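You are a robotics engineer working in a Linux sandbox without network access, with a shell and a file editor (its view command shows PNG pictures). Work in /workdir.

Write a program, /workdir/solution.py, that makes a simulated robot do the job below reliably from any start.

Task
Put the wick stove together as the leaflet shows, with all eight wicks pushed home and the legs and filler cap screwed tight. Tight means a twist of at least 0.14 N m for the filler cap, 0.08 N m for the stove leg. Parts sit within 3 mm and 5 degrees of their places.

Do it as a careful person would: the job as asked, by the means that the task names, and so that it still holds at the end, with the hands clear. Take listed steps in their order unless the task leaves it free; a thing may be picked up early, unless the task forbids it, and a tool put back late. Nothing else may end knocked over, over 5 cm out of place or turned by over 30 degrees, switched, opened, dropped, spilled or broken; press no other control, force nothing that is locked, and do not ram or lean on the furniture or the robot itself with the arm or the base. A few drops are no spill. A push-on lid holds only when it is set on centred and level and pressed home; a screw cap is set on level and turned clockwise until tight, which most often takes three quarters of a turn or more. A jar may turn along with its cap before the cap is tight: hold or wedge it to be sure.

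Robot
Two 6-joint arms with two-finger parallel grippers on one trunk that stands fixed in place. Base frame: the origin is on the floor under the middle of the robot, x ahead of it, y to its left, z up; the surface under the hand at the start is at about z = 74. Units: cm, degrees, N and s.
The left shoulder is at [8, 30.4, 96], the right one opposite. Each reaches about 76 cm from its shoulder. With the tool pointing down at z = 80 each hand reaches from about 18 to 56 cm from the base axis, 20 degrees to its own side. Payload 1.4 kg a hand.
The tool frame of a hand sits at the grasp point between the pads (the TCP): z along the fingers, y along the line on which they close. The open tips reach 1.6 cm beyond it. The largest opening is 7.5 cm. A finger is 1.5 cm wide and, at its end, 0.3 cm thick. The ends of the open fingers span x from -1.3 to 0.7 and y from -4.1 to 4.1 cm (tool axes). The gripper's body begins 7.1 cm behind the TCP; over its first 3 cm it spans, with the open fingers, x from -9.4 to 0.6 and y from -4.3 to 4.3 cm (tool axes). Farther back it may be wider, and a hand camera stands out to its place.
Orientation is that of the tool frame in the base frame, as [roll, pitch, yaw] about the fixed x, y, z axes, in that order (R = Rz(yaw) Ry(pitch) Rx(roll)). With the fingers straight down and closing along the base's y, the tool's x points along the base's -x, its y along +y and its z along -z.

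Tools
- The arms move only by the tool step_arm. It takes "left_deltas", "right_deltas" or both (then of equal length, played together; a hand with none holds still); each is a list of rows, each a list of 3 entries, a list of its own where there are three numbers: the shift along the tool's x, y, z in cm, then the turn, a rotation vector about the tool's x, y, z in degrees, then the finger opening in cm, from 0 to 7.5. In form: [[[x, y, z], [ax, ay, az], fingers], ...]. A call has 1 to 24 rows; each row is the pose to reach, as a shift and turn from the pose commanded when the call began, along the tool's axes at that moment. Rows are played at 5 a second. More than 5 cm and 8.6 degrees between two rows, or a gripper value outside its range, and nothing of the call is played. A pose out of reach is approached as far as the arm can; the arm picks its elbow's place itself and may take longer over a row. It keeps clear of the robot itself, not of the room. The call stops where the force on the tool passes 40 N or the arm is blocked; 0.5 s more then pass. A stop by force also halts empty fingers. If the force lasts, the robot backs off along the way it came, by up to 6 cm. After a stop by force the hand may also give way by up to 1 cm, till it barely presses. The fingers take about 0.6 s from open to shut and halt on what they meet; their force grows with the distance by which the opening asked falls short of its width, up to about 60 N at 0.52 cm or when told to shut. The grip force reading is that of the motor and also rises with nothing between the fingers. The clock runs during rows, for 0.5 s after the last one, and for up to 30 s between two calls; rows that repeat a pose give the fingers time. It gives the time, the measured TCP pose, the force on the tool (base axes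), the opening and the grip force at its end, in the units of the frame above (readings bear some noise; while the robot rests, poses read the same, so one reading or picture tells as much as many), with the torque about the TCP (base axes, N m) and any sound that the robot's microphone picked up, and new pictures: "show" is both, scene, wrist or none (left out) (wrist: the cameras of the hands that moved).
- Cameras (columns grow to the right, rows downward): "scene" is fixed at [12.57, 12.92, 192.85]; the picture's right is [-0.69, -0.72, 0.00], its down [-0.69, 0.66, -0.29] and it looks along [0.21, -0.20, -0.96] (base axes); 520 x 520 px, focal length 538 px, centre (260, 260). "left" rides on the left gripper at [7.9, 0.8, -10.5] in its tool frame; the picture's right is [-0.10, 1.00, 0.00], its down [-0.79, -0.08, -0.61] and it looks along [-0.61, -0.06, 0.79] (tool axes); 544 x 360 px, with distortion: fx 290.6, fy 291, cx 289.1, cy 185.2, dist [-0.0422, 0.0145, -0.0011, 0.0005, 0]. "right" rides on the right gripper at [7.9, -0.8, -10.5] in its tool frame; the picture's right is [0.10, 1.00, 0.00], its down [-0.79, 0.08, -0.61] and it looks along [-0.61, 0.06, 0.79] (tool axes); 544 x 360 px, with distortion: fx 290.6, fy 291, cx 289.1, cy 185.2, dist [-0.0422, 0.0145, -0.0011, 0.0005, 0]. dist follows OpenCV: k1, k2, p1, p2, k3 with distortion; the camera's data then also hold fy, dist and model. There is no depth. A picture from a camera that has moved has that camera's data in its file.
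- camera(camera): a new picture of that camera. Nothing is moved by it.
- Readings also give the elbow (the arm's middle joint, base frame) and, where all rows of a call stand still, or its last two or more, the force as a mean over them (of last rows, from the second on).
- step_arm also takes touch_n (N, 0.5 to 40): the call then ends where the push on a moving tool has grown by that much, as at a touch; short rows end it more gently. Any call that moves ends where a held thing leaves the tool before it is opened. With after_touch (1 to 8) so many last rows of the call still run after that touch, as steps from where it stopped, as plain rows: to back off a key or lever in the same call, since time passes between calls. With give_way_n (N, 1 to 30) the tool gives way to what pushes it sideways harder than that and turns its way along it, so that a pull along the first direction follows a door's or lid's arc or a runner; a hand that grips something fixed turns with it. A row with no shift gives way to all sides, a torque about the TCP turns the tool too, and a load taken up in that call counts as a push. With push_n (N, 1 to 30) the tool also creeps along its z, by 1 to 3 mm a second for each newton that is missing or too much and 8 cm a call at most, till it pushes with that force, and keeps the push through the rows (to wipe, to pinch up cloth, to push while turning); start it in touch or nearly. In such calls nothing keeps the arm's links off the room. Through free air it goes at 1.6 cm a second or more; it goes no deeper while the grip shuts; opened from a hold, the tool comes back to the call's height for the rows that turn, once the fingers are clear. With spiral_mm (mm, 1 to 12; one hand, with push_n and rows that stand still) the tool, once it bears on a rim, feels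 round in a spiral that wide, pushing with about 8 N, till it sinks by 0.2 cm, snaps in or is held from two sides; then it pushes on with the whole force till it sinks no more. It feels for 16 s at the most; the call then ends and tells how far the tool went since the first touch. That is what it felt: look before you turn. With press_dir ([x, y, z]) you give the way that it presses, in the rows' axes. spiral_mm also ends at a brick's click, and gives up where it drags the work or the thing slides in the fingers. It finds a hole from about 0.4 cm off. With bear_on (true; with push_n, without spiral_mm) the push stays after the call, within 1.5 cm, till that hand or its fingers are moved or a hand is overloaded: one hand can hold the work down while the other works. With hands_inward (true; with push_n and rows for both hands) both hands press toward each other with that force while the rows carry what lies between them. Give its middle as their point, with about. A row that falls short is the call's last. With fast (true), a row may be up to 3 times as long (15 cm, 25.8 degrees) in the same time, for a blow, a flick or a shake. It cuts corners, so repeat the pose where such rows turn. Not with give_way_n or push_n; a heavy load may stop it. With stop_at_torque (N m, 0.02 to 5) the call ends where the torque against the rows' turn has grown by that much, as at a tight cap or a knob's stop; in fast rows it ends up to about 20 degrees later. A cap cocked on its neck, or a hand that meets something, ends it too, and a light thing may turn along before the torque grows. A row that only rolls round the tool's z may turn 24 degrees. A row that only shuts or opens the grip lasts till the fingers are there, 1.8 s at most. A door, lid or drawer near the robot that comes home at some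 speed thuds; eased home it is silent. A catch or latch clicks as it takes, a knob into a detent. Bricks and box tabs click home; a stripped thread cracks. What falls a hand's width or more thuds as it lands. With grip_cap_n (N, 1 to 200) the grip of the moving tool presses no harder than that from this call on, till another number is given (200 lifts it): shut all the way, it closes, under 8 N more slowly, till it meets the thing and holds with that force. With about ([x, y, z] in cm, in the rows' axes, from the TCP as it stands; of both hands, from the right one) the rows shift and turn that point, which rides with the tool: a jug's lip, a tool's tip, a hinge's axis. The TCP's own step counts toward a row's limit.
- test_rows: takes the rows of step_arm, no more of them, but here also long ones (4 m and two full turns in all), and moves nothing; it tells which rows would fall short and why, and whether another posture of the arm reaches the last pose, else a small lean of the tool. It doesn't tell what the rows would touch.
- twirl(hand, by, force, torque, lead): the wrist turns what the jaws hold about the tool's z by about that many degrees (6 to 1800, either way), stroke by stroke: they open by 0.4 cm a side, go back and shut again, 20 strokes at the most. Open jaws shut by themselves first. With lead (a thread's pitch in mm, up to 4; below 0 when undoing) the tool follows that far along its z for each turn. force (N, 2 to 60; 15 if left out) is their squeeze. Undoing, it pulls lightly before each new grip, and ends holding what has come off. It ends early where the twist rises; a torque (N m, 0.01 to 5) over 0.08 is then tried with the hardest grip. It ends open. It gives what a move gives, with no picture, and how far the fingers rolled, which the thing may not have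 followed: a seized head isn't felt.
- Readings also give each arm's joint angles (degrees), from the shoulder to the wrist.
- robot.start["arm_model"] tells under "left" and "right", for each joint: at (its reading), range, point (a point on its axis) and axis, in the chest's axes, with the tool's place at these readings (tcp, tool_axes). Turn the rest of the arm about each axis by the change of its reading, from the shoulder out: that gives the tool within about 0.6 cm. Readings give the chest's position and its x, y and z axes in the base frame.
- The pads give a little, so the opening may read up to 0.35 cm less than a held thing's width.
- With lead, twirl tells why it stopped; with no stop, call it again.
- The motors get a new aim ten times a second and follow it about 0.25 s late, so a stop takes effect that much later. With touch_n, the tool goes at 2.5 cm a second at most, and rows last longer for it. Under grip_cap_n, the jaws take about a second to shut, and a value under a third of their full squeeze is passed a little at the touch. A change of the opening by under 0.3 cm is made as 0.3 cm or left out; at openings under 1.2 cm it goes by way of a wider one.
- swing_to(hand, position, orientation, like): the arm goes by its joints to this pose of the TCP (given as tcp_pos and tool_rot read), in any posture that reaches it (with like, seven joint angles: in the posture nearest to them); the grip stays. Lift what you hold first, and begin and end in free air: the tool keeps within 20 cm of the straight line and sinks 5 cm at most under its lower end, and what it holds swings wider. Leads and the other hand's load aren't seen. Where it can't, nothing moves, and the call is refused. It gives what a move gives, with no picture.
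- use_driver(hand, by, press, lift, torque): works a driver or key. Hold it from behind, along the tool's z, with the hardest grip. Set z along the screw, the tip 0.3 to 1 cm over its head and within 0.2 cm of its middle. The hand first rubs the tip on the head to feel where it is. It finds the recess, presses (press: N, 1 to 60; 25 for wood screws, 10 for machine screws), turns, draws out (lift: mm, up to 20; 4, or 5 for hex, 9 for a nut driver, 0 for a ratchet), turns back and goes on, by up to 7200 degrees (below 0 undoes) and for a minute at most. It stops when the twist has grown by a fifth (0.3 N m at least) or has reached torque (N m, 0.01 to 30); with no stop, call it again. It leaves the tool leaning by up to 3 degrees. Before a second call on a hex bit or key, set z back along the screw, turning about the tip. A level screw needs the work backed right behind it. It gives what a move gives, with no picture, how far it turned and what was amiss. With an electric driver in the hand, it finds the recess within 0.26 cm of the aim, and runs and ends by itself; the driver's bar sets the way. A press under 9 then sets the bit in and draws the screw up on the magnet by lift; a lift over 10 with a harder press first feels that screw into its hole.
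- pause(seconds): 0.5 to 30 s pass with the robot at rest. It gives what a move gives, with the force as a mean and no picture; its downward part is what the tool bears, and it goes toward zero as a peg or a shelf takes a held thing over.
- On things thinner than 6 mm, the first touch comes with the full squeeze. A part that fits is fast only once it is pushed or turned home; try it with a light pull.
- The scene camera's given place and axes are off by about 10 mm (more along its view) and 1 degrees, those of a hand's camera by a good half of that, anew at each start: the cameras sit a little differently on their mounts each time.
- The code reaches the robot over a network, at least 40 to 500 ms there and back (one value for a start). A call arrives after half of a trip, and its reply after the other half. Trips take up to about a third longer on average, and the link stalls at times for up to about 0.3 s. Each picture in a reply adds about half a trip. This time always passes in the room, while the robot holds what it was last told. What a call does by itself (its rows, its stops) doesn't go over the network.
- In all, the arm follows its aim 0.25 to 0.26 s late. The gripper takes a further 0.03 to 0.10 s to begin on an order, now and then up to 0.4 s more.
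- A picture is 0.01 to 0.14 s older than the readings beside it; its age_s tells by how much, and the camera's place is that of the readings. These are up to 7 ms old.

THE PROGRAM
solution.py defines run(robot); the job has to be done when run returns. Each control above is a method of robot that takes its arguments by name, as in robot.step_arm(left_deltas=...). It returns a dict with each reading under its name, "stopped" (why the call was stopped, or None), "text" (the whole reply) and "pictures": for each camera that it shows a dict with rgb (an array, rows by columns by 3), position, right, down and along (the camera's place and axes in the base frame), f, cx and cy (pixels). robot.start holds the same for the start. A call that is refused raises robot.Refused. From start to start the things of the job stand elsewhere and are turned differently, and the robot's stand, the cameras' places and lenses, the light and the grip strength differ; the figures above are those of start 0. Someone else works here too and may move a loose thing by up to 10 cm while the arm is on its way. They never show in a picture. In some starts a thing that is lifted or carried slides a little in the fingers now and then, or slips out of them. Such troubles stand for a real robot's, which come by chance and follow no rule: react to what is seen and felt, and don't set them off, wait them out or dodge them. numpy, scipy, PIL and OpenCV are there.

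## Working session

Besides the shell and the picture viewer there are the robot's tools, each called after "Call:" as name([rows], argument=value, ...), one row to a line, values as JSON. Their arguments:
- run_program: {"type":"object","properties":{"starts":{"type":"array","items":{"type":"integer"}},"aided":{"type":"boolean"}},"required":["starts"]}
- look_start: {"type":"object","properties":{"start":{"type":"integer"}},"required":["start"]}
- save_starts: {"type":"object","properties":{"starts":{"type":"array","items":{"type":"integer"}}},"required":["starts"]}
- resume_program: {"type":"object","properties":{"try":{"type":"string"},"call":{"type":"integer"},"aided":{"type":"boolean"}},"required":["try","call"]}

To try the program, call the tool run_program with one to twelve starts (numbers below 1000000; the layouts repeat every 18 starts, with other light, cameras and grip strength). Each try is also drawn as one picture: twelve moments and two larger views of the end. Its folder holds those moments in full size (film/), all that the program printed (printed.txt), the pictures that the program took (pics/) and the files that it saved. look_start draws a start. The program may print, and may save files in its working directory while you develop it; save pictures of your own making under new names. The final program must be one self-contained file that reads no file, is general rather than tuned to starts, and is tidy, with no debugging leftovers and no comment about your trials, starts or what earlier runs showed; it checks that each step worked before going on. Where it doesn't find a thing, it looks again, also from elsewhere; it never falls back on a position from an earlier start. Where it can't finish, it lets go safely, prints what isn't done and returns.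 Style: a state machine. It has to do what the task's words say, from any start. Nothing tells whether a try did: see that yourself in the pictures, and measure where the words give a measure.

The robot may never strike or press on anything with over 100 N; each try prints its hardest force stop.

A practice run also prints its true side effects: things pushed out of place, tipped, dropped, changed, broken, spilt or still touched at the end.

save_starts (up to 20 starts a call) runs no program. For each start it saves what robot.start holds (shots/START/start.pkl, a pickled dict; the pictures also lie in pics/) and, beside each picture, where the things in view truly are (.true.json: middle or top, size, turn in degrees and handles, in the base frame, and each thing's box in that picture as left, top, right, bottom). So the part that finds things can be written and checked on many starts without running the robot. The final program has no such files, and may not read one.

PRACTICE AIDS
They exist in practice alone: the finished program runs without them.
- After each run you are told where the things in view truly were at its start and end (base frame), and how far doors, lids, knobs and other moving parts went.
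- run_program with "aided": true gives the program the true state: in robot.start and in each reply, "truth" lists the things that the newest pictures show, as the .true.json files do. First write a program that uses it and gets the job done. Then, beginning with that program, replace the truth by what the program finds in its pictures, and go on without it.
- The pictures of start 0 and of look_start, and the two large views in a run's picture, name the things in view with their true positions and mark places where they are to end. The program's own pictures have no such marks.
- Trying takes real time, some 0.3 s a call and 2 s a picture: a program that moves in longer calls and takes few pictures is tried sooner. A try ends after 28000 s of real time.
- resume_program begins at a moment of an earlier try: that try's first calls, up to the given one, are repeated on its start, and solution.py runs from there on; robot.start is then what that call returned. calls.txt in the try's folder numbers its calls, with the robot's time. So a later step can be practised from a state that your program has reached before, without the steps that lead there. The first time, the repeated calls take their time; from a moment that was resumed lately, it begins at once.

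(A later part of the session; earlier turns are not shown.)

```bash
cd /workdir && cat src/35_room.py src/40_looking.py
```

```text
# ---------------------------------------------------------------------------------------------
# Keeping clear of things
# ---------------------------------------------------------------------------------------------


def beads(a, b, radius, count, last_radius=None):
    """A row of balls (x, y, z, radius)."""
    return np.linspace([*a, radius], [*b, radius if last_radius is None else last_radius], count)


def finger_balls():
    """Balls that fill the finger on the side of +y, with its pad at y = 0."""
    balls = []
    for z, back, thick in [(1.45, -0.75, 0.3), (1.0, -1.2, 0.38), (0.4, -1.75, 0.5), (-0.3, -2.35, 0.62),
                           (-1.1, -3.1, 0.75), (-2.1, -4.0, 1.15), (-3.3, -5.1, 1.65), (-4.9, -7.6, 2.3)]:
        r = thick / 2
        balls.append(beads((0.55 - r, r, z), (back + r, r, z), r, int(min(5, (0.55 - back) / thick))))
    return np.vstack(balls)


FINGER_BALLS = finger_balls()
PALM_BALLS = np.vstack(
    [beads((x, -3.8, -7.6), (x, 3.8, -7.6), 1.7, 5) for x in (-0.6, -3.1, -5.6, -8.0)]
    + [beads((-4.4, 0, -10), (-4.4, 0, -16.6), 3.5, 4, 4.0), beads((0, 0, -12), (7, 0, -11.6), 1.0, 5),
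       beads((8.5, -0.7, -11.3), (8.5, 0.7, -11.3), 2.0, 2)])


def arm_balls(side, tool, opening):
    """Balls that fill the fingers, the hand and the forearm, in that order."""
    finger = FINGER_BALLS + (0, opening / 2, 0, 0)
    balls = np.vstack([finger, finger * (1, -1, 1, 1), PALM_BALLS])
    balls[:, :3] = apply(tool, balls[:, :3])
    q = backward(side, tool)[0]
    _, elbow, knuckle, wrist = arm_points(side, q)
    motor = wrist + 6.5 * rot_z(MIRROR[side] * q[0]) @ rot_y(q[1] + q[2] + q[3] - 180)[:, 0]
    return np.vstack([balls, beads(wrist, motor, 4.0, 3), beads(knuckle, elbow, 4.8, 7)])


class Room:
    """All that stands on the table, as far as it is known, and the two hands."""

    def __init__(self, hands):
        self.hands, self.things = hands, []

    def other(self, hand):
        return next(h for h in self.hands if h is not hand)

    def standing(self, without=()):
        held = [h.load for h in self.hands]
        return [t for t in self.things if t not in held and t not in without]

    def distance(self, points, things, limit=5.0):
        """From each of the points to the nearest of the things or the table, up to a limit."""
        least = np.minimum(points[:, 2] - TABLE, limit)
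        for thing in things:
            near = np.flatnonzero(norm(points - thing.place) < thing.kind.solid.extent + limit)
            if len(near):
                distances = thing.kind.solid.distance(apply(inverse(thing.T), points[near]))
                least[near] = np.minimum(least[near], distances)
        return least

    def clearance(self, hand, tools, opening, without=(), load=None, other_arm=True):
        """The least gap round an arm at the tool poses; load holds points carried by the tool.

        The hand and forearm need a wider berth than the fingers, so their gaps count for less.
        """
        balls = np.stack([arm_balls(hand.side, T, opening) for T in tools])
        balls[:, 2 * len(FINGER_BALLS):, 3] += 0.6
        if load is not None:
            carried = np.stack([np.c_[apply(T, load), np.zeros(len(load))] for T in tools])
            balls = np.concatenate([carried, balls], 1)
        points, radii = balls[..., :3].reshape(-1, 3), balls[..., 3].ravel()
        least = (self.distance(points, self.standing(without), 9.0) - radii).min()
        least = min(least, *(trunk_gap(T) for T in tools))
        if other_arm:
            other = self.other(hand)
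            least = min(least, arms_apart(balls, arm_balls(other.side, other.tool, other.opening)) - 2.0)
        return least

    def route(self, hand, goal, berth=1.5):
        """Tool poses that lead through free air to the goal, or None."""
        load = None if hand.load is None else apply(hand.hold, hand.load.kind.hull)
        opening = max(hand.opening, hand.asked)
        ends = [hand.tool, goal]
        tight = [self.clearance(hand, [T], opening, load=load) for T in ends]

        def free(path):
            for T in path[::2]:
                need = min([berth] + [c - 0.15 + 0.2 * gap(T, E)[0] for c, E in zip(tight, ends)])
                if self.clearance(hand, [T], opening, load=load) < need:
                    return False
            return True

        for vias in self.detours(hand, *ends):
            stops = [hand.joints_for(T) for T in [ends[0], *vias, goal]]
            if all(leeway > 1 for _, leeway in stops[1:-1]):
                path = [hand.pose_for(q) for (a, _), (b, _) in zip(stops, stops[1:])
                        for q in np.linspace(a, b, 2 + int(np.abs((b - a) * (1, 1, 1, 0.6, 0.4, 0.3)).max()))]
                if free(path):
                    return path[:-1] + [goal]
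        return None

    @staticmethod
    def detours(hand, start, goal):
        """Ways round, from the plainest on: each a list of poses to pass through."""
        def lifted(T, height, inward):
            for extra in range(0, 20, 3):
                back = polar(-inward - extra, bearing(hand.side, T[:3, 3]), max(0, height - T[2, 3]))
                if backward(hand.side, shifted(T, back))[1] > 6:
                    break
            return shifted(T, back)

        yield []
        lowest, highest = sorted([start[2, 3], goal[2, 3]])
        for inward in (0, 8):
            for height in np.arange(lowest + 3, max(highest, 108) + 4, 4):
                yield [lifted(start, height, inward), lifted(goal, height, inward)]
        chance = np.random.default_rng(0)
        for _ in range(40):
            yield [shifted(T, chance.uniform((-12, -12, 0), (6, 12, 18))) for T in (start, goal)]

    def travel(self, hand, goal, within=0.3):
        path = self.route(hand, goal)
        if path is None:
            raise Trouble(f"the {hand.side} hand has no free way")
        hand.glide(path, 3.0 if hand.load else 4.0, within)


def arms_apart(A, B):
    A, B = A.reshape(-1, 4), B.reshape(-1, 4)
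    A, B = A[A[:, 3] > 0.3], B[B[:, 3] > 0.3]
    return (cdist(A[:, :3], B[:, :3]) - A[:, 3:] - B[:, 3]).min()
# ---------------------------------------------------------------------------------------------
# Finding and measuring things
# ---------------------------------------------------------------------------------------------

NEARLY_SHUT = 1.3
FLAT = 0.01  # the spread of what a level surface settles


def strain(hand, T):
    """How awkward a tool pose is for an arm; infinite where it is out of reach."""
    q, leeway = hand.joints_for(T)
    if leeway < 3:
        return np.inf
    return max(0, 15 - leeway) / 4 + max(0, q[0] - 50) / 5 + (q[5] / 60) ** 2 + ((q[4] - 90) / 35) ** 2


def view_pose(hand, point, distance, yaw, pitch, aside=24.0):
    """The tool pose from which the camera sees the point in front of the fingertips."""
    R = tool_rotation(yaw, pitch)
    return pose(point - R @ (hand.mount[:3, 3] + distance * np.array([-sind(aside), 0, cosd(aside)])), R)


def facing(T):
    """The direction, in plan, in which a tool looks."""
    return heading(T[:3, 2] - T[:3, 0])


def levelled(T):
    return pose((T[0, 3], T[1, 3], TABLE), rot_z(heading(T[:3, 0])))


class Looker(Room):
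    """The room, with the means to find out what is in it."""

    def __init__(self, link):
        super().__init__([Hand(link, "left"), Hand(link, "right")])
        self.tank, self.boards, self.blanks = None, [], []
        self.chance = np.random.default_rng(0)

    def loose(self, kind):
        return [t for t in self.things if t.kind is kind and not t.fitted]

    def missing(self, kind):
        return COUNTS[kind] - sum(t.kind is kind for t in self.things)

    def nearest_hand(self, point):
        return min(self.hands, key=lambda hand: norm(arm_root(hand.side) - point))

    def level(self, points):
        """The height of the table or the board under each of the points."""
        inside = np.reshape(points, (-1, 3)) * (1, 1, 0) + (0, 0, TABLE + 0.5)
        on_board = np.zeros(len(inside), bool)
        for board in self.boards:
            on_board |= board.kind.solid.distance(apply(inverse(board.T), inside)) < 0
        return np.where(on_board, BOARD, TABLE).reshape(np.shape(points)[:-1])

    def ground(self, middle, before, behind, aside):
        """A grid of places on the table and the boards."""
        front = min([board.place[0] - 20.5 for board in self.boards], default=0)
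        places = grid((max(front, middle[0] - before), middle[1] - aside), (middle[0] + behind, middle[1] + aside))
        places[..., 2] = self.level(places)
        return places

    def hulls(self):
        return [apply(t.T, t.kind.hull) for t in self.things if t.shape and t.kind not in (RACK, WICK_BOARD, RING_BOARD)]

    def scenery(self, hand, without=()):
        """What may hide something from a hand's camera."""
        other = self.other(hand)
        things = [t for t in self.things if t.shape and t not in without]
        return things + gripper_bodies(other.tool, other.opening)

    # Where to look from

    def park(self, hand):
        side = -MIRROR[hand.side]
        goal = pose((22, side * 52, 103), tool_rotation(side * 45, 10))
        if gap(hand.tool, goal)[0] > 3:
            self.travel(hand, goal, 1.0)

    def hidden(self, hand, T, points, without=()):
        """The share of the points that a hand's camera would not see from the tool pose."""
        eye = apply(T, hand.mount[:3, 3])
        bodies = self.scenery(hand, without) + gripper_bodies(T, WIDEST)
        return np.mean(cast_all(bodies, eye, unit(points - eye))[0] < norm(points - eye) - 0.8)

    def viewpoints(self, hand, points, without, distance, slant, cost):
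        """Free tool poses from which the points are in sight, best first."""
        middle, options = points.mean(0), []
        for far, yaw, pitch in itertools.product((0, 4, 9, 15), range(-90, 91, 18), range(0, 61, 10)):
            T = view_pose(hand, middle, distance + far, bearing(hand.side, middle) + yaw, pitch)
            price = strain(hand, T) + far / 4 + ((pitch + 24 - slant) / 15) ** 2
            if price < np.inf:
                options.append((price + cost(T), len(options), T, False))
        heapq.heapify(options)
        while options and options[0][0] < np.inf:
            price, index, T, checked = heapq.heappop(options)
            if checked:
                yield T
            elif self.clearance(hand, [T], WIDEST) > 2.0:
                heapq.heappush(options, (price + 15 * self.hidden(hand, T, points, without), index, T, True))

    def go_to_any(self, hand, poses, tries=6):
        for T in itertools.islice(poses, tries):
            path = self.route(hand, T)
            if path is not None:
                return hand.glide(path, within=0.8)
        raise Trouble(f"the {hand.side} hand finds no place to look from")

    def sweep(self, hand, places, count):
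        """Takes pictures, each from where most is in sight of the places seen least so far."""
        self.park(self.other(hand))
        hand.grip(NEARLY_SHUT)
        stride = max(1, min(places.shape[:2]) // 14)
        points = np.vstack([places[::stride, ::stride] + z * UP for z in (1, 9)])
        model, hulls, views = hand.shot(), self.hulls(), []
        model.beside_fingers()
        for target in self.chance.choice(points.reshape(-1, 3), 900):
            distance, turn, pitch = self.chance.uniform((24, -100, -15), (50, 100, 35))
            T = view_pose(hand, target, distance, bearing(hand.side, target) + turn, pitch)
            if len(views) < 200 and strain(hand, T) < 4 and self.clearance(hand, [T], NEARLY_SHUT) > 2.5:
                view = model.from_pose(T @ hand.mount)
                views.append((T, view.sight(points, view.uncovered(hulls))))
        chosen, seen, shots = [], 0.0, []
        while views and len(chosen) < count:
            T, sight = max(views, key=lambda view: (view[1] * np.exp(-1.2 * seen)).sum())
            views = [view for view in views if gap(view[0] @ hand.mount, T @ hand.mount)[0] > 8]
            chosen.append(T)
            seen = seen + sight
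        while chosen:
            T = chosen.pop(int(np.argmin([np.dot(gap(hand.tool, T), (1, 0.4)) for T in chosen])))
            path = self.route(hand, T)
            if path is not None:
                hand.glide(path, within=0.8)
                shots.append(hand.shot())
        return shots

    # What the pictures show

    def spot(self, kind, shots, places, count=1):
        """Adds up to so many things of a kind that the shots show at the places."""
        sketches = [(sketch, T) for sketch in SKETCHES[kind] for T in sketch.postures]
        scores = np.vstack([s.evidence(shots, places, self.hulls()) - s.least for s in SKETCHES[kind]])
        best, found = scores.max(0), []
        for other, place in self.blanks:
            best[(norm(places - place) < 2) & (other is kind)] -= 0.1
        while len(found) < count and best.max() > 0:
            index = np.unravel_index(best.argmax(), best.shape)
            sketch, posture = sketches[scores[:, index[0], index[1]].argmax()]
            thing = Thing(kind, shifted(posture, places[index]))
            best[norm((places - places[index])[..., :2]) < 2.4] = 0
            rivals = [t for t in self.things if t.kind in COUNTS or t is self.tank]
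            if kind not in COUNTS or self.distance(thing.middle[None] + UP, rivals)[0] > 0.3:
                self.measure(thing, sketch, shots)
                self.things.append(thing)
                found.append(thing)
        return found

    def freedom(self, thing, shift, rise, turn):
        """How far a thing may be from its believed pose, by the way in which it rests."""
        foot = apply(thing.T, thing.kind.hull)
        foot = foot[foot[:, 2] < foot[:, 2].min() + 0.7]
        rim = thing.middle + (foot - thing.middle) * (1 + 0.5 / thing.kind.radius)
        leaning = thing.kind in COUNTS and thing.kind is not RING and np.ptp(self.level(rim)) > 0
        rise, lean = (0.5, turn) if leaning or 3 < tilt(thing.T) < 80 else (rise, 0.3)
        return np.array([shift, shift, rise, lean, lean, FLAT if thing.kind.round and tilt(thing.T) < 45 else turn])

    def measure(self, thing, sketch, shots):
        """Fits a thing that was just spotted to the shots that show it best."""
        marks, hulls = apply(thing.T, thing.kind.hull)[None], self.hulls()
        shots = sorted(shots, key=lambda shot: -shot.sight(marks, shot.uncovered(hulls)).mean())
        shots = shots[:3 if thing.kind in COUNTS else 6]
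        others = [t for t in self.things if t.shape]
        if thing.kind in (TANK, RING):
            body = Body(sketch.shape, thing.T)
            match(shots, [body], [0.7, 0.7, 0.5, 2, 2, FLAT], others=others, jump=8)
            trials = [Body(thing.shape, body.T @ pose(R=rot_z(a))) for a in range(0, 360 // len(thing.kind.turns), 10)]
            marks = [fit(shots[:1], [trial], [0.3, 0.3, 0.3, 1, 1, 6], others, reaches=(6, 4, 2)) for trial in trials]
            thing.T = trials[int(np.argmax([mark.agreement for mark in marks]))].T
        return match(shots, [thing], self.freedom(thing, 0.6, 0.02, 8), 0.7, 3, pose(thing.middle), others=others, jump=6)

    def search(self, kind, middle):
        """Looks for a missing thing: round the middle, then all over the table."""
        hand = self.nearest_hand(middle)
        wide = self.ground(self.tank.place, 30, 28, 62)
        halves = {h: np.array_split(wide, 2, 1)[h.side == "left"] for h in self.hands}
        for hand, places, views in ((hand, self.ground(middle, 13, 13, 13), 3), (hand, halves[hand], 6),
                                    (self.other(hand), halves[self.other(hand)], 6)):
            if self.spot(kind, self.sweep(hand, places, views), places, self.missing(kind)):
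                return
        raise Trouble(f"no {kind.name} is to be found")

    # The first survey

    def find_tank(self):
        middle = np.array([46.0, 8.0, TABLE])
        self.things = [Thing(UNSEEN, pose(middle - (7, 0, 0)))]
        for hand, aside in itertools.product(self.hands, (20, 35)):
            for shot in self.sweep(hand, self.ground(middle, 14, 16, aside), 2):
                for tank in self.spot(TANK, [shot], self.ground(middle, 22, 24, aside + 10)):
                    if match([shot], [tank], [1, 1, 1, 3, 3, 3], frame=pose(tank.middle), jump=10).good(0.65, 100):
                        tank.T, tank.fitted = levelled(about(shot.eye, turn_onto(tank.T[:3, 2], UP)) @ tank.T), True
                        self.tank, self.things = tank, [tank, Thing(UNSEEN, pose(tank.place))]
                        return
                    self.things.remove(tank)
        raise Trouble("no tank is to be found")

    def circle_tank(self, hand):
        """Pictures of the tank from several sides."""
        self.park(self.other(hand))
        hand.asked, points, shots = WIDEST, apply(self.tank.T, TUBES + STUDS), []
        for turn, slant, distance in ((-45, 35, 24), (-30, 60, 24), (0, 35, 28), (30, 60, 24), (45, 35, 24)):
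            yaw = bearing(hand.side, self.tank.place) - MIRROR[hand.side] * turn
            self.go_to_any(hand, self.viewpoints(hand, points, [self.tank], distance, slant,
                                                 lambda T: (wrap(facing(T) - yaw) / 15) ** 2))
            shots.append(hand.shot())
        return shots

    def measure_arms(self, shots):
        """Calibrates both arms on the shots that show the tank."""
        sightings = []
        for shot in map(reposed, shots):
            body = Body(TANK.shape, self.tank.T)
            if shot.shows(shot.project(self.tank.middle), 20) and match(
                    [shot], [body], [1, 1, 1, 3, 3, 3], 0.75, 6, raised(body.T, 8), jump=60,
                    reaches=(8, 5, 3.5, 2.5, 2, 2)).good(0.68, 150):
                sightings.append((*shot.taken[:2], inverse(shot.T) @ body.T))
        if any(sum(hand is seer for seer, _, _ in sightings) < 3 for hand in self.hands):
            raise Trouble("the tank is not seen well enough to calibrate the arms")
        self.tank.T = calibrate(self.hands, sightings, self.tank.T)

    def survey(self):
        """Finds the tank, calibrates the arms, and finds all that stands on the table."""
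        self.boards, shots = [], []
        self.find_tank()
        for hand in self.hands:
            shots += self.circle_tank(hand)
            if not hand.find_mount(shots[-5:]):
                raise Trouble(f"the {hand.side} camera does not show its fingers")
            shots += self.sweep(hand, self.ground(self.tank.place - (0, 24 * MIRROR[hand.side], 0), 22, 20, 28), 6)
        self.measure_arms(shots)
        self.take_stock([reposed(shot) for shot in shots])

    def take_stock(self, shots):
        centre, unseen = self.tank.place, self.things.pop()
        for kind, x, y in ((RING_BOARD, 0, 27), (WICK_BOARD, 0, -29), (LEAFLET, 21, 0)):
            found = self.spot(kind, shots, grid(centre + (x - 12, y - 12, 0), centre + (x + 12, y + 12, 0)))
            if not found:
                self.things.append(unseen)
                raise Trouble(f"the {kind.name} is not to be found")
            found[0].T = levelled(found[0].T)
            self.boards += found * (kind is not LEAFLET)
        rack = Thing(RACK, self.boards[1].T @ RACK_ON_BOARD)
        self.things += [rack] + [Thing(WICK, rack.T @ hole) for hole in RACK_HOLES]
        self.things += [Thing(LEG, self.boards[0].T @ stand) for stand in LEG_STANDS]
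        places = self.ground(centre, 30, 26, 56)
        for attempt in range(3):
            for kind in filter(self.missing, COUNTS):
                self.spot(kind, shots, places, self.missing(kind))
            if attempt == 2 or not any(self.missing(kind) for kind in COUNTS if kind is not REST):
                return
            self.things.append(unseen)
            for hand, half in zip(self.hands, np.array_split(places, 2, 1)[::-1]):
                shots += self.sweep(hand, half, 3)
            self.things.remove(unseen)

    # The stove as a landmark

    def anchored(self, hand, loose=1.0):
        """A picture whose camera pose is set right by the stove, and whether enough of that showed."""
        shot, stove = hand.shot(), [t for t in self.things if t.fitted]
        marks = [t for t in stove if t.kind is RING] or [self.tank] + [t for t in stove if t.kind is CASING]
        if len(Edges(shot, marks[:1], self.scenery(hand, marks[:1]))) < 30:
            return shot, False
        spread = loose * np.array([0.4, 0.4, 0.4, 0.6, 0.6, 0.8])
        outcome = match([shot], [Body(t.shape, t.T) for t in marks], spread, 0.66, 3, pose(marks[0].middle + 3 * UP),
                        others=self.scenery(hand, marks), jump=int(10 * loose))
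        if outcome.good(0.5):
            shot.T = inverse(outcome.motion) @ shot.T
        return shot, outcome.good(0.5)

    def move_stove(self, T):
        motion = levelled(T) @ inverse(self.tank.T)
        for thing in self.things:
            if thing.fitted:
                thing.T = motion @ thing.T

    def follow_stove(self, hand):
        """Notes how far the stove has been pushed about, as a hand's camera sees it."""
        shot, anchored = self.anchored(hand, 2.0)
        if not anchored:
            return self.find_stove(hand)
        self.move_stove(hand.tool @ hand.mount @ inverse(shot.T) @ self.tank.T)

    def find_stove(self, hand):
        """Looks for the stove when it may have been moved or turned far."""
        stove = [t for t in self.things if t.fitted]
        hand.asked, points = WIDEST, apply(self.tank.T, TUBES + STUDS)
        for distance, slant in ((30, 45), (40, 35)):
            self.go_to_any(hand, self.viewpoints(hand, points, stove, distance, slant, lambda T: 0.0))
            shot, bodies = hand.shot(), [Body(t.shape, t.T) for t in stove]
            for spread in ([2, 2, 0.2, 0.3, 0.3, 10], [8, 8, 0.2, 0.3, 0.3, 30]):
                outcome = match([shot], bodies, spread, 0.66, 25, pose(self.tank.middle),
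                                others=self.scenery(hand, stove), jump=40, reaches=(8, 5, 3.5, 2.5, 2, 2))
                if outcome.good(0.62, 100):
                    return self.move_stove(outcome.motion @ self.tank.T)
                bodies = [Body(t.shape, t.T) for t in stove]
        raise Trouble("the stove is not where it was")
```

```bash
cd /workdir && cat src/50_handling.py
```

```text
# ---------------------------------------------------------------------------------------------
# Picking up, steering and screwing
# ---------------------------------------------------------------------------------------------


STOPOVER = 12.0  # the price of putting a thing down to grip it anew
HANDY_TANK = 47.0  # how far ahead the tank may stand for all its seats to be in easy reach


class Plan:
    """Which hand takes a thing how, and the thing's poses (of all that are alike) at both ends."""

    def __init__(self, thing, starts, goals):
        """The cheapest of the ways to hold the thing that both ends have in common."""
        self.thing, self.price, self.direct = thing, np.inf, True
        for hand, grip in filter(goals.get, starts):
            (first, start), (last, goal) = starts[hand, grip], goals[hand, grip]
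            if first + last + grip.cost < self.price:
                self.hand, self.grip, self.start, self.goal = hand, grip, start, goal
                self.price = first + last + grip.cost


def offset(kind, T, goal):
    """How far a part's foot is from a goal: sideways, upwards, and in degrees."""
    off = inverse(goal) @ T
    angle = tilt(off) if kind.round else min(gap(off, turn)[1] for turn in kind.turns)
    return norm(off[:2, 3]), off[2, 3], angle


class Worker(Looker):
    """The room, with the skills that all steps share."""

    work_site = None  # points that the watching hand must see, and tool poses that it must leave free

    # Planning

    def plan(self, things, goal, drop, sweep):
        """The first move on the cheapest way to bring one of the things to the goal.

        The thing comes down on the goal from a height of drop, and there swings round by sweep.
        """
        kind = things[0].kind
        holds = list(itertools.product(self.hands, kind.grips))
        goals = self.ways(things[0], goal, holds, drop, sweep)
        starts = {thing: self.ways(thing, thing.T, holds, self.lift_for(thing)) for thing in things}
        if not any(starts.values()):
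            rough = self.ways(things[0], things[0].T, itertools.product(self.hands, kind.rough_grips), 3.0)
            handiest = sorted(rough, key=lambda hold: rough[hold][0] + hold[1].cost)[:8]
            starts[things[0]], holds = rough, holds + handiest
        plans = [Plan(thing, starts[thing], goals) for thing in things]
        if min(plan.price for plan in plans) > STOPOVER + 5:
            stops = [self.ways(things[0], T, holds, 3.0) for T in self.stopovers(kind)]
            last = [Plan(None, stop, goals).price for stop in stops]
            onward = [min([price] + [Plan(None, stop, b).price + STOPOVER + end for b, end in zip(stops, last)])
                      for stop, price in zip(stops, last)]
            for thing, (stop, price) in itertools.product(things, zip(stops, onward)):
                plans.append(Plan(thing, starts[thing], stop))
                plans[-1].price, plans[-1].direct = plans[-1].price + STOPOVER + price, False
        best = min(plans, key=lambda plan: plan.price)
        if best.price == np.inf:
            raise Trouble(f"no hand can bring the {kind.name} to its place")
        return best

    def ways(self, thing, T, holds, rise, sweep=0.0):
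        """For each hand and grip that can hold the thing at a pose: a price, and the best of all poses alike."""
        ways, poses = {}, [T @ turn for turn in thing.kind.turns]
        for hand, grip in holds:
            best = np.inf
            for bound, k in sorted((strain(hand, P @ grip.T), k) for k, P in enumerate(poses)):
                price = self.price(hand, thing, grip, poses[k], rise, sweep) if bound < best else np.inf
                if price < best:
                    best, ways[hand, grip] = price, (price, poses[k])
        return ways

    def price(self, hand, thing, grip, T, rise, sweep):
        """How awkward and cramped it is to hold the thing so, and to raise and swing it."""
        tools = [raised(T @ grip.T, height) for height in (0, rise / 2, rise)]
        price = max(strain(hand, tool) for tool in tools)
        if price < np.inf:
            room = self.clearance(hand, tools, grip.opening, [thing], other_arm=False)
            price += 4 * max(0, 1.0 - room) if room > 0.1 else np.inf
        if price < np.inf and sweep:
            low, high = self.swing(hand, thing, tools[0], T[:3, 3], grip.opening, sweep / 2, 15)
            price += 3 * (sweep / (high - low) - 1) if high - low >= 30 else np.inf
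        return price

    def free_spots(self, radius, count):
        """Level places on and between the boards with nothing near them, handy for both arms first."""
        front = max(board.place[0] for board in self.boards) - 15 + radius
        places = self.ground(self.tank.place, self.tank.place[0] - front, 8, 32)[::5, ::5].reshape(-1, 3)
        rings = [polar(r, a, 0.7) for r in np.arange(0, radius + 3.1, 1.0) for a in range(0, 360, 20)]
        probes = places[:, None] + rings
        free = self.distance(probes.reshape(-1, 3), self.standing()).reshape(len(places), -1).min(1) > 0.6
        places = places[free & (np.ptp(self.level(probes), axis=1) == 0)]
        reach = np.max([np.abs(norm((places - arm_root(hand.side))[:, :2]) - 40) for hand in self.hands], 0)
        spots = []
        for place in places[np.argsort(reach)]:
            if len(spots) < count and all(norm(place - spot) > 8 for spot in spots):
                spots.append(place)
        return spots

    def stopovers(self, kind):
        """Poses in which a part may be put down for a new grip."""
        spots = self.free_spots(kind.radius, 5) if kind is not WICK else []
        if kind is not REST:
            return [pose(spot) for spot in spots]
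        poses = [pose(spot, rot_z(a)) @ lying(0.43, 1.7) for spot in spots[:2] for a in range(0, 360, 45)]
        spots += [apply(self.tank.T, polar(8.7, a + b, RING_FOOT + 0.33)) for a in (0, 120, 240) for b in (-28, 28)]
        return poses + [pose(spot, rot_z(a)) for spot in spots for a in range(0, 180, 30)]

    def swing(self, hand, thing, tool, axis, opening, most, step):
        """The angles between which the tool can swing round an upright axis."""
        def free(angle):
            T = about(axis, rot_z(angle)) @ tool
            return (strain(hand, T) < np.inf
                    and self.clearance(hand, [T], opening, [thing], other_arm=False) > 0.15)

        angles = np.arange(step, most + 1, step)
        return [way * step * len(list(itertools.takewhile(free, way * angles))) for way in (-1, 1)]

    def on_stove(self, thing):
        return norm((thing.place - self.tank.place)[:2]) < 10

    def lift_for(self, thing):
        """How far a thing must come up to be free of what it stands in."""
        if self.on_stove(thing):
            return max(3.0, 1.0 + max(t.place[2] + t.kind.height for t in self.things if t.fitted) - thing.place[2])
        return 4.5 if thing.kind in (WICK, LEG) else 3.0

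    # Picking up and letting go

    def make_way(self, hand, tools):
        """Parks the other hand unless it is well clear of this one at the tool poses."""
        other = self.other(hand)
        balls = np.stack([arm_balls(hand.side, T, WIDEST) for T in tools])
        if arms_apart(balls, arm_balls(other.side, other.tool, other.opening)) < 4:
            self.park(other)

    def move(self, hand, goal, within=0.3):
        """Travels to the goal, and has the other hand make way if need be."""
        self.make_way(hand, [goal])
        if self.route(hand, goal) is None:
            self.park(self.other(hand))
        self.travel(hand, goal, within)

    def grasp(self, plan):
        """Looks at the thing from just above till its pose is sure, and grips it."""
        thing, hand, grip = plan.thing, plan.hand, plan.grip
        thing.T, hand.asked = plan.start, grip.opening
        upright = tilt(thing.T) < 45
        standoff = thing.kind.height - grip.T[2, 3] + 2.9 if upright else 3.0
        self.make_way(hand, [thing.T @ grip.T])
        for _ in range(3):
            self.move(hand, shifted(thing.T @ grip.T, standoff * (thing.T[:3, 2] if upright else UP)))
            before = thing.T
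            if not match([hand.shot()], [thing], self.freedom(thing, 0.6, 0.15, 4), 0.7, 4, pose(thing.middle),
                         others=self.scenery(hand, [thing]), jump=20).good(0.4):
                thing.T, thing.lost = before, True
                self.blanks.append((thing.kind, thing.place))
                raise Trouble(f"the {thing.kind.name} is not where it was")
            if np.dot(gap(before @ grip.T, thing.T @ grip.T), (1, 0.15)) < 0.7:
                break
        tool = thing.T @ grip.T
        hand.glide([shifted(tool, (standoff - 0.5) * (thing.T[:3, 2] if upright else UP)), tool], 1.0, 0.15)
        width = hand.grip(0)
        if not max(0.05, grip.width - 0.45) < width < grip.width + 0.45:
            thing.lost = True
            raise Trouble(f"the fingers missed the {thing.kind.name}")
        if grip.width < 3:
            thing.T = about(tool[:3, 3], from_rotvec(grip.skew * thing.T[:3, 2])) @ thing.T
        hand.load, hand.hold, hand.held_width = thing, inverse(hand.tool) @ thing.T, width
        hand.hold[1, 3] = (inverse(tool) @ thing.T)[1, 3]

    def take(self, plan):
        self.grasp(plan)
        plan.hand.glide([raised(plan.hand.tool, self.lift_for(plan.thing))], 1.5, 1.0)

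    def let_go(self, hand, opening, rise):
        here, hand.load = hand.tool, None
        hand.follow([here])
        hand.grip(opening)
        if gap(hand.aim, hand.read)[0] > 0.5:
            hand.aim = hand.read
        hand.follow([raised(here, rise)], 1.5)

    def put_down(self, plan):
        """Sets the held thing down on a level surface."""
        hand, thing, tool = plan.hand, plan.thing, plan.goal @ plan.grip.T
        self.move(hand, raised(tool, 2.5))
        match([hand.shot()], [thing], [0.3, 0.05, 0.3, 1, 4, 4], 0.7, 3, hand.tool, others=self.scenery(hand, [thing]),
              jump=8)
        hand.hold = inverse(hand.tool) @ thing.T
        down = (tool @ hand.hold)[:3, :3] @ plan.goal[2, :3]
        goal = pose(plan.goal[:3, 3], turn_onto(unit(down), UP) @ (tool @ hand.hold)[:3, :3])
        hand.glide([raised(goal @ inverse(hand.hold), 0.8)], 1.0, 0.2)
        hand.follow([raised(goal @ inverse(hand.hold), -0.35)], step=0.4, rest=1)
        self.let_go(hand, plan.grip.opening, 3.5)
        thing.T = goal

    def draw_tank_near(self):
        """Pulls a far tank in by its neck, as far as the way is free."""
        tank, rim = self.tank, np.array([polar(10, a, 0.8) for a in range(90, 271, 10)])

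        def run(angle):
            steps = np.arange(0.0, tank.place[0] - HANDY_TANK, 0.5)
            gaps = [self.distance(tank.place + rim + polar(d, angle), self.standing([tank])).min() for d in steps]
            return 0.5 * len(list(itertools.takewhile(lambda room: room > min(0.7, gaps[0] - 0.1), gaps)))

        angle = max((180, 172, 188, 164, 196), key=run)
        if run(angle) < 3:
            return
        neck, way = Thing(TANK_NECK, tank.T @ pose(NECK - UP)), polar(run(angle), angle)
        holds = list(itertools.product(self.hands, TANK_NECK.grips))
        self.things.remove(tank)
        plan = Plan(neck, *(self.ways(neck, T, holds, 3.0) for T in (neck.T, shifted(neck.T, way))))
        self.things.append(tank)
        if plan.price < np.inf:
            hand, tool = plan.hand, plan.start @ plan.grip.T
            hand.asked = plan.grip.opening
            self.move(hand, raised(tool, 3.0))
            self.follow_stove(hand)
            tool = shifted(tool, apply(tank.T, NECK - UP) - neck.place)
            hand.glide([raised(tool, 2.0), tool], 1.0, 0.15)
            hand.grip(0)
            before = hand.tool
            hand.follow([shifted(tool, way)], 0.8, rest=2)
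            tank.T = shifted(tank.T, (hand.tool - before)[:3, 3] * (1, 1, 0))
            self.let_go(hand, plan.grip.opening, 5.0)
            self.find_stove(hand)

    # Steering by eye

    def watch(self, hand, eye=None):
        """Sets the other hand to see the work from the side: across the line of sight from this hand, or from an eye."""
        watcher, (points, tools), anew = self.other(hand), self.work_site, eye is not None
        middle, distance = points.mean(0), 20 + 0.7 * np.ptp(points, axis=0).max()
        balls = np.stack([arm_balls(hand.side, T, hand.opening + 2) for T in tools])
        eye = eye if anew else apply(tools[0], hand.mount[:3, 3])

        def cost(T):
            room = arms_apart(balls, arm_balls(watcher.side, T, WIDEST))
            crossing = abs(sind(heading(middle - apply(T, watcher.mount[:3, 3])) - heading(middle - eye)))
            stale = 3.0 * (anew and gap(T, watcher.tool)[0] < 8)
            return 6 * (1 - crossing) + max(0, 7 - room) + stale if room > 4 else np.inf

        watcher.asked = WIDEST
        views = self.viewpoints(watcher, points, [hand.load], distance, 50, cost)
        best = list(itertools.islice(views, 1))
        if anew or not best or np.dot(gap(best[0], watcher.tool), (1, 0.15)) > 9 or cost(watcher.tool) > cost(best[0]) + 1:
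            self.go_to_any(watcher, itertools.chain(best, views))

    def two_views(self, hand):
        """Shots of the work from two sides that are set right by the stove; the first may be the hand's own."""
        watcher = self.other(hand)
        shots = [shot for shot, anchored in map(self.anchored, (hand, watcher)) if anchored]
        for _ in range(2):
            if len(shots) < 2:
                self.watch(hand, shots[0].eye if shots else apply(watcher.tool, watcher.mount[:3, 3]))
                shots += [shot for shot, anchored in [self.anchored(watcher, 1.5)] if anchored]
        if not shots:
            raise Trouble("the stove is not where it was")
        return shots

    def sight(self, thing, hand):
        """Where the cameras see a thing in or under a hand, in relation to the stove; None if they do not."""
        shots = self.two_views(hand)
        own = shots[0].taken[0] is hand
        tool = shots[0].T @ inverse(hand.mount) if own else hand.tool
        others = [t for t in self.things if t.shape and t is not thing] + gripper_bodies(tool, hand.opening)
        lean = 1.5 if hand.load else 0.5
        spread = np.array([0.25, 0.25, 0.25, lean, lean, FLAT if thing.kind.round else 1.5])
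        best, seen = Fit(np.eye(4), 0.0, 0), None
        for scale in (1, 3.5):
            body = Body(thing.shape, tool @ hand.hold if hand.load else thing.T)
            pivot = pose(tool[:3, 3] if hand.load else thing.middle)
            outcome = match(shots, [body], scale * spread, 0.7, 3, pivot, others=others, jump=int(8 * scale))
            if outcome.good(max(0.45, best.agreement + 0.05)):
                best, seen = outcome, body.T
            if best.good(0.62):
                break
        if seen is not None and own and hand.load:
            hand.hold = inverse(tool) @ seen
            thing.T = hand.tool @ hand.hold
        return seen

    def pose_to_bring(self, hand, goal):
        """Looks at the held thing. Gives the tool pose that brings it to the goal, and the way left."""
        thing = hand.load
        seen = self.sight(thing, hand)
        hand.check_load()
        if seen is None:
            raise Trouble(f"the {thing.kind.name} is not seen in the fingers")
        if thing.kind.round:
            goal = pose(goal[:3, 3], turn_onto(seen[:3, 2], goal[:3, 2]) @ seen[:3, :3])
        return goal @ inverse(seen) @ hand.tool, offset(thing.kind, seen, goal)

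    def steer(self, hand, goal, within):
        """Brings the held thing to the goal by eye. Gives the tool's pose for that."""
        for _ in range(4):
            tool, (aside, height, angle) = self.pose_to_bring(hand, goal)
            if aside < within and abs(height) < 0.6 and angle < 1.5:
                break
            hand.glide([raised(tool, max(0, min(height, 0.8))), tool], 1.0, 0.15)
        hand.settle(tool, 0.15)
        return tool

    @staticmethod
    def lower(hand, end, beyond):
        """Lets the held thing down to the tool pose, feeling round if it catches. Tells what is left."""
        hand.follow([raised(end, -beyond)], step=0.5, rest=1, touch_n=16)
        if hand.tool[2, 3] > end[2, 3] + 0.4:
            hand.send([hand.aim] * 2, push_n=10, spiral_mm=4)
        hand.check_load()
        return hand.tool[2, 3] - end[2, 3]

    @staticmethod
    def push_home(hand, depth):
        """Works the held thing down a tube, with a wiggle against binding. Tells what is left of the depth."""
        end = raised(hand.tool, -depth)
        for T in line(hand.tool, raised(end, -0.8), 1.2):
            if hand.settle(T, 0.3) or hand.force[2] > 24:
                break
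        return hand.tool[2, 3] - end[2, 3]

    # Screwing

    def screw(self, hand, thing, grip, torque):
        """Turns the held thing clockwise, stroke by stroke, till a fresh grip turns it no further."""
        start, axis = raised(thing.T @ grip.T, -0.15), thing.place
        low, high = self.swing(hand, thing, start, axis, grip.opening, 65, 5)
        hand.load, stopped = None, None

        def arc(a, b, tool=start):
            return [about(axis, rot_z(x)) @ tool for x in np.linspace(a, b, 16)[1:]]

        hand.follow(arc(0, low, raised(hand.tool, -0.3)), stop_at_torque=2 * torque)
        angle = heading((hand.tool @ inverse(start))[:3, 0])
        total = -angle
        while total < 2200:
            hand.grip(grip.opening)
            back, testing = min(high, max(angle, low + 40)) if stopped else high, bool(stopped)
            hand.follow(arc(angle, back), turn=24, fast=True)
            hand.grip(0)
            quick = total + back - low < 900 and not testing
            stopped = hand.follow(arc(back, low), turn=18 if quick else 4 if testing else 8, fast=quick,
                                  stop_at_torque=torque * (2 if testing else 1))
            if abs(hand.opening - grip.width) > 0.45 or stopped and "torque" not in stopped:
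                raise Trouble(f"the fingers lost the {thing.kind.name}")
            angle = heading((hand.tool @ inverse(start))[:3, 0])
            total += back - angle
            if stopped and testing and back - angle < 12:
                return total
        raise Trouble(f"the {thing.kind.name} does not come tight")
```

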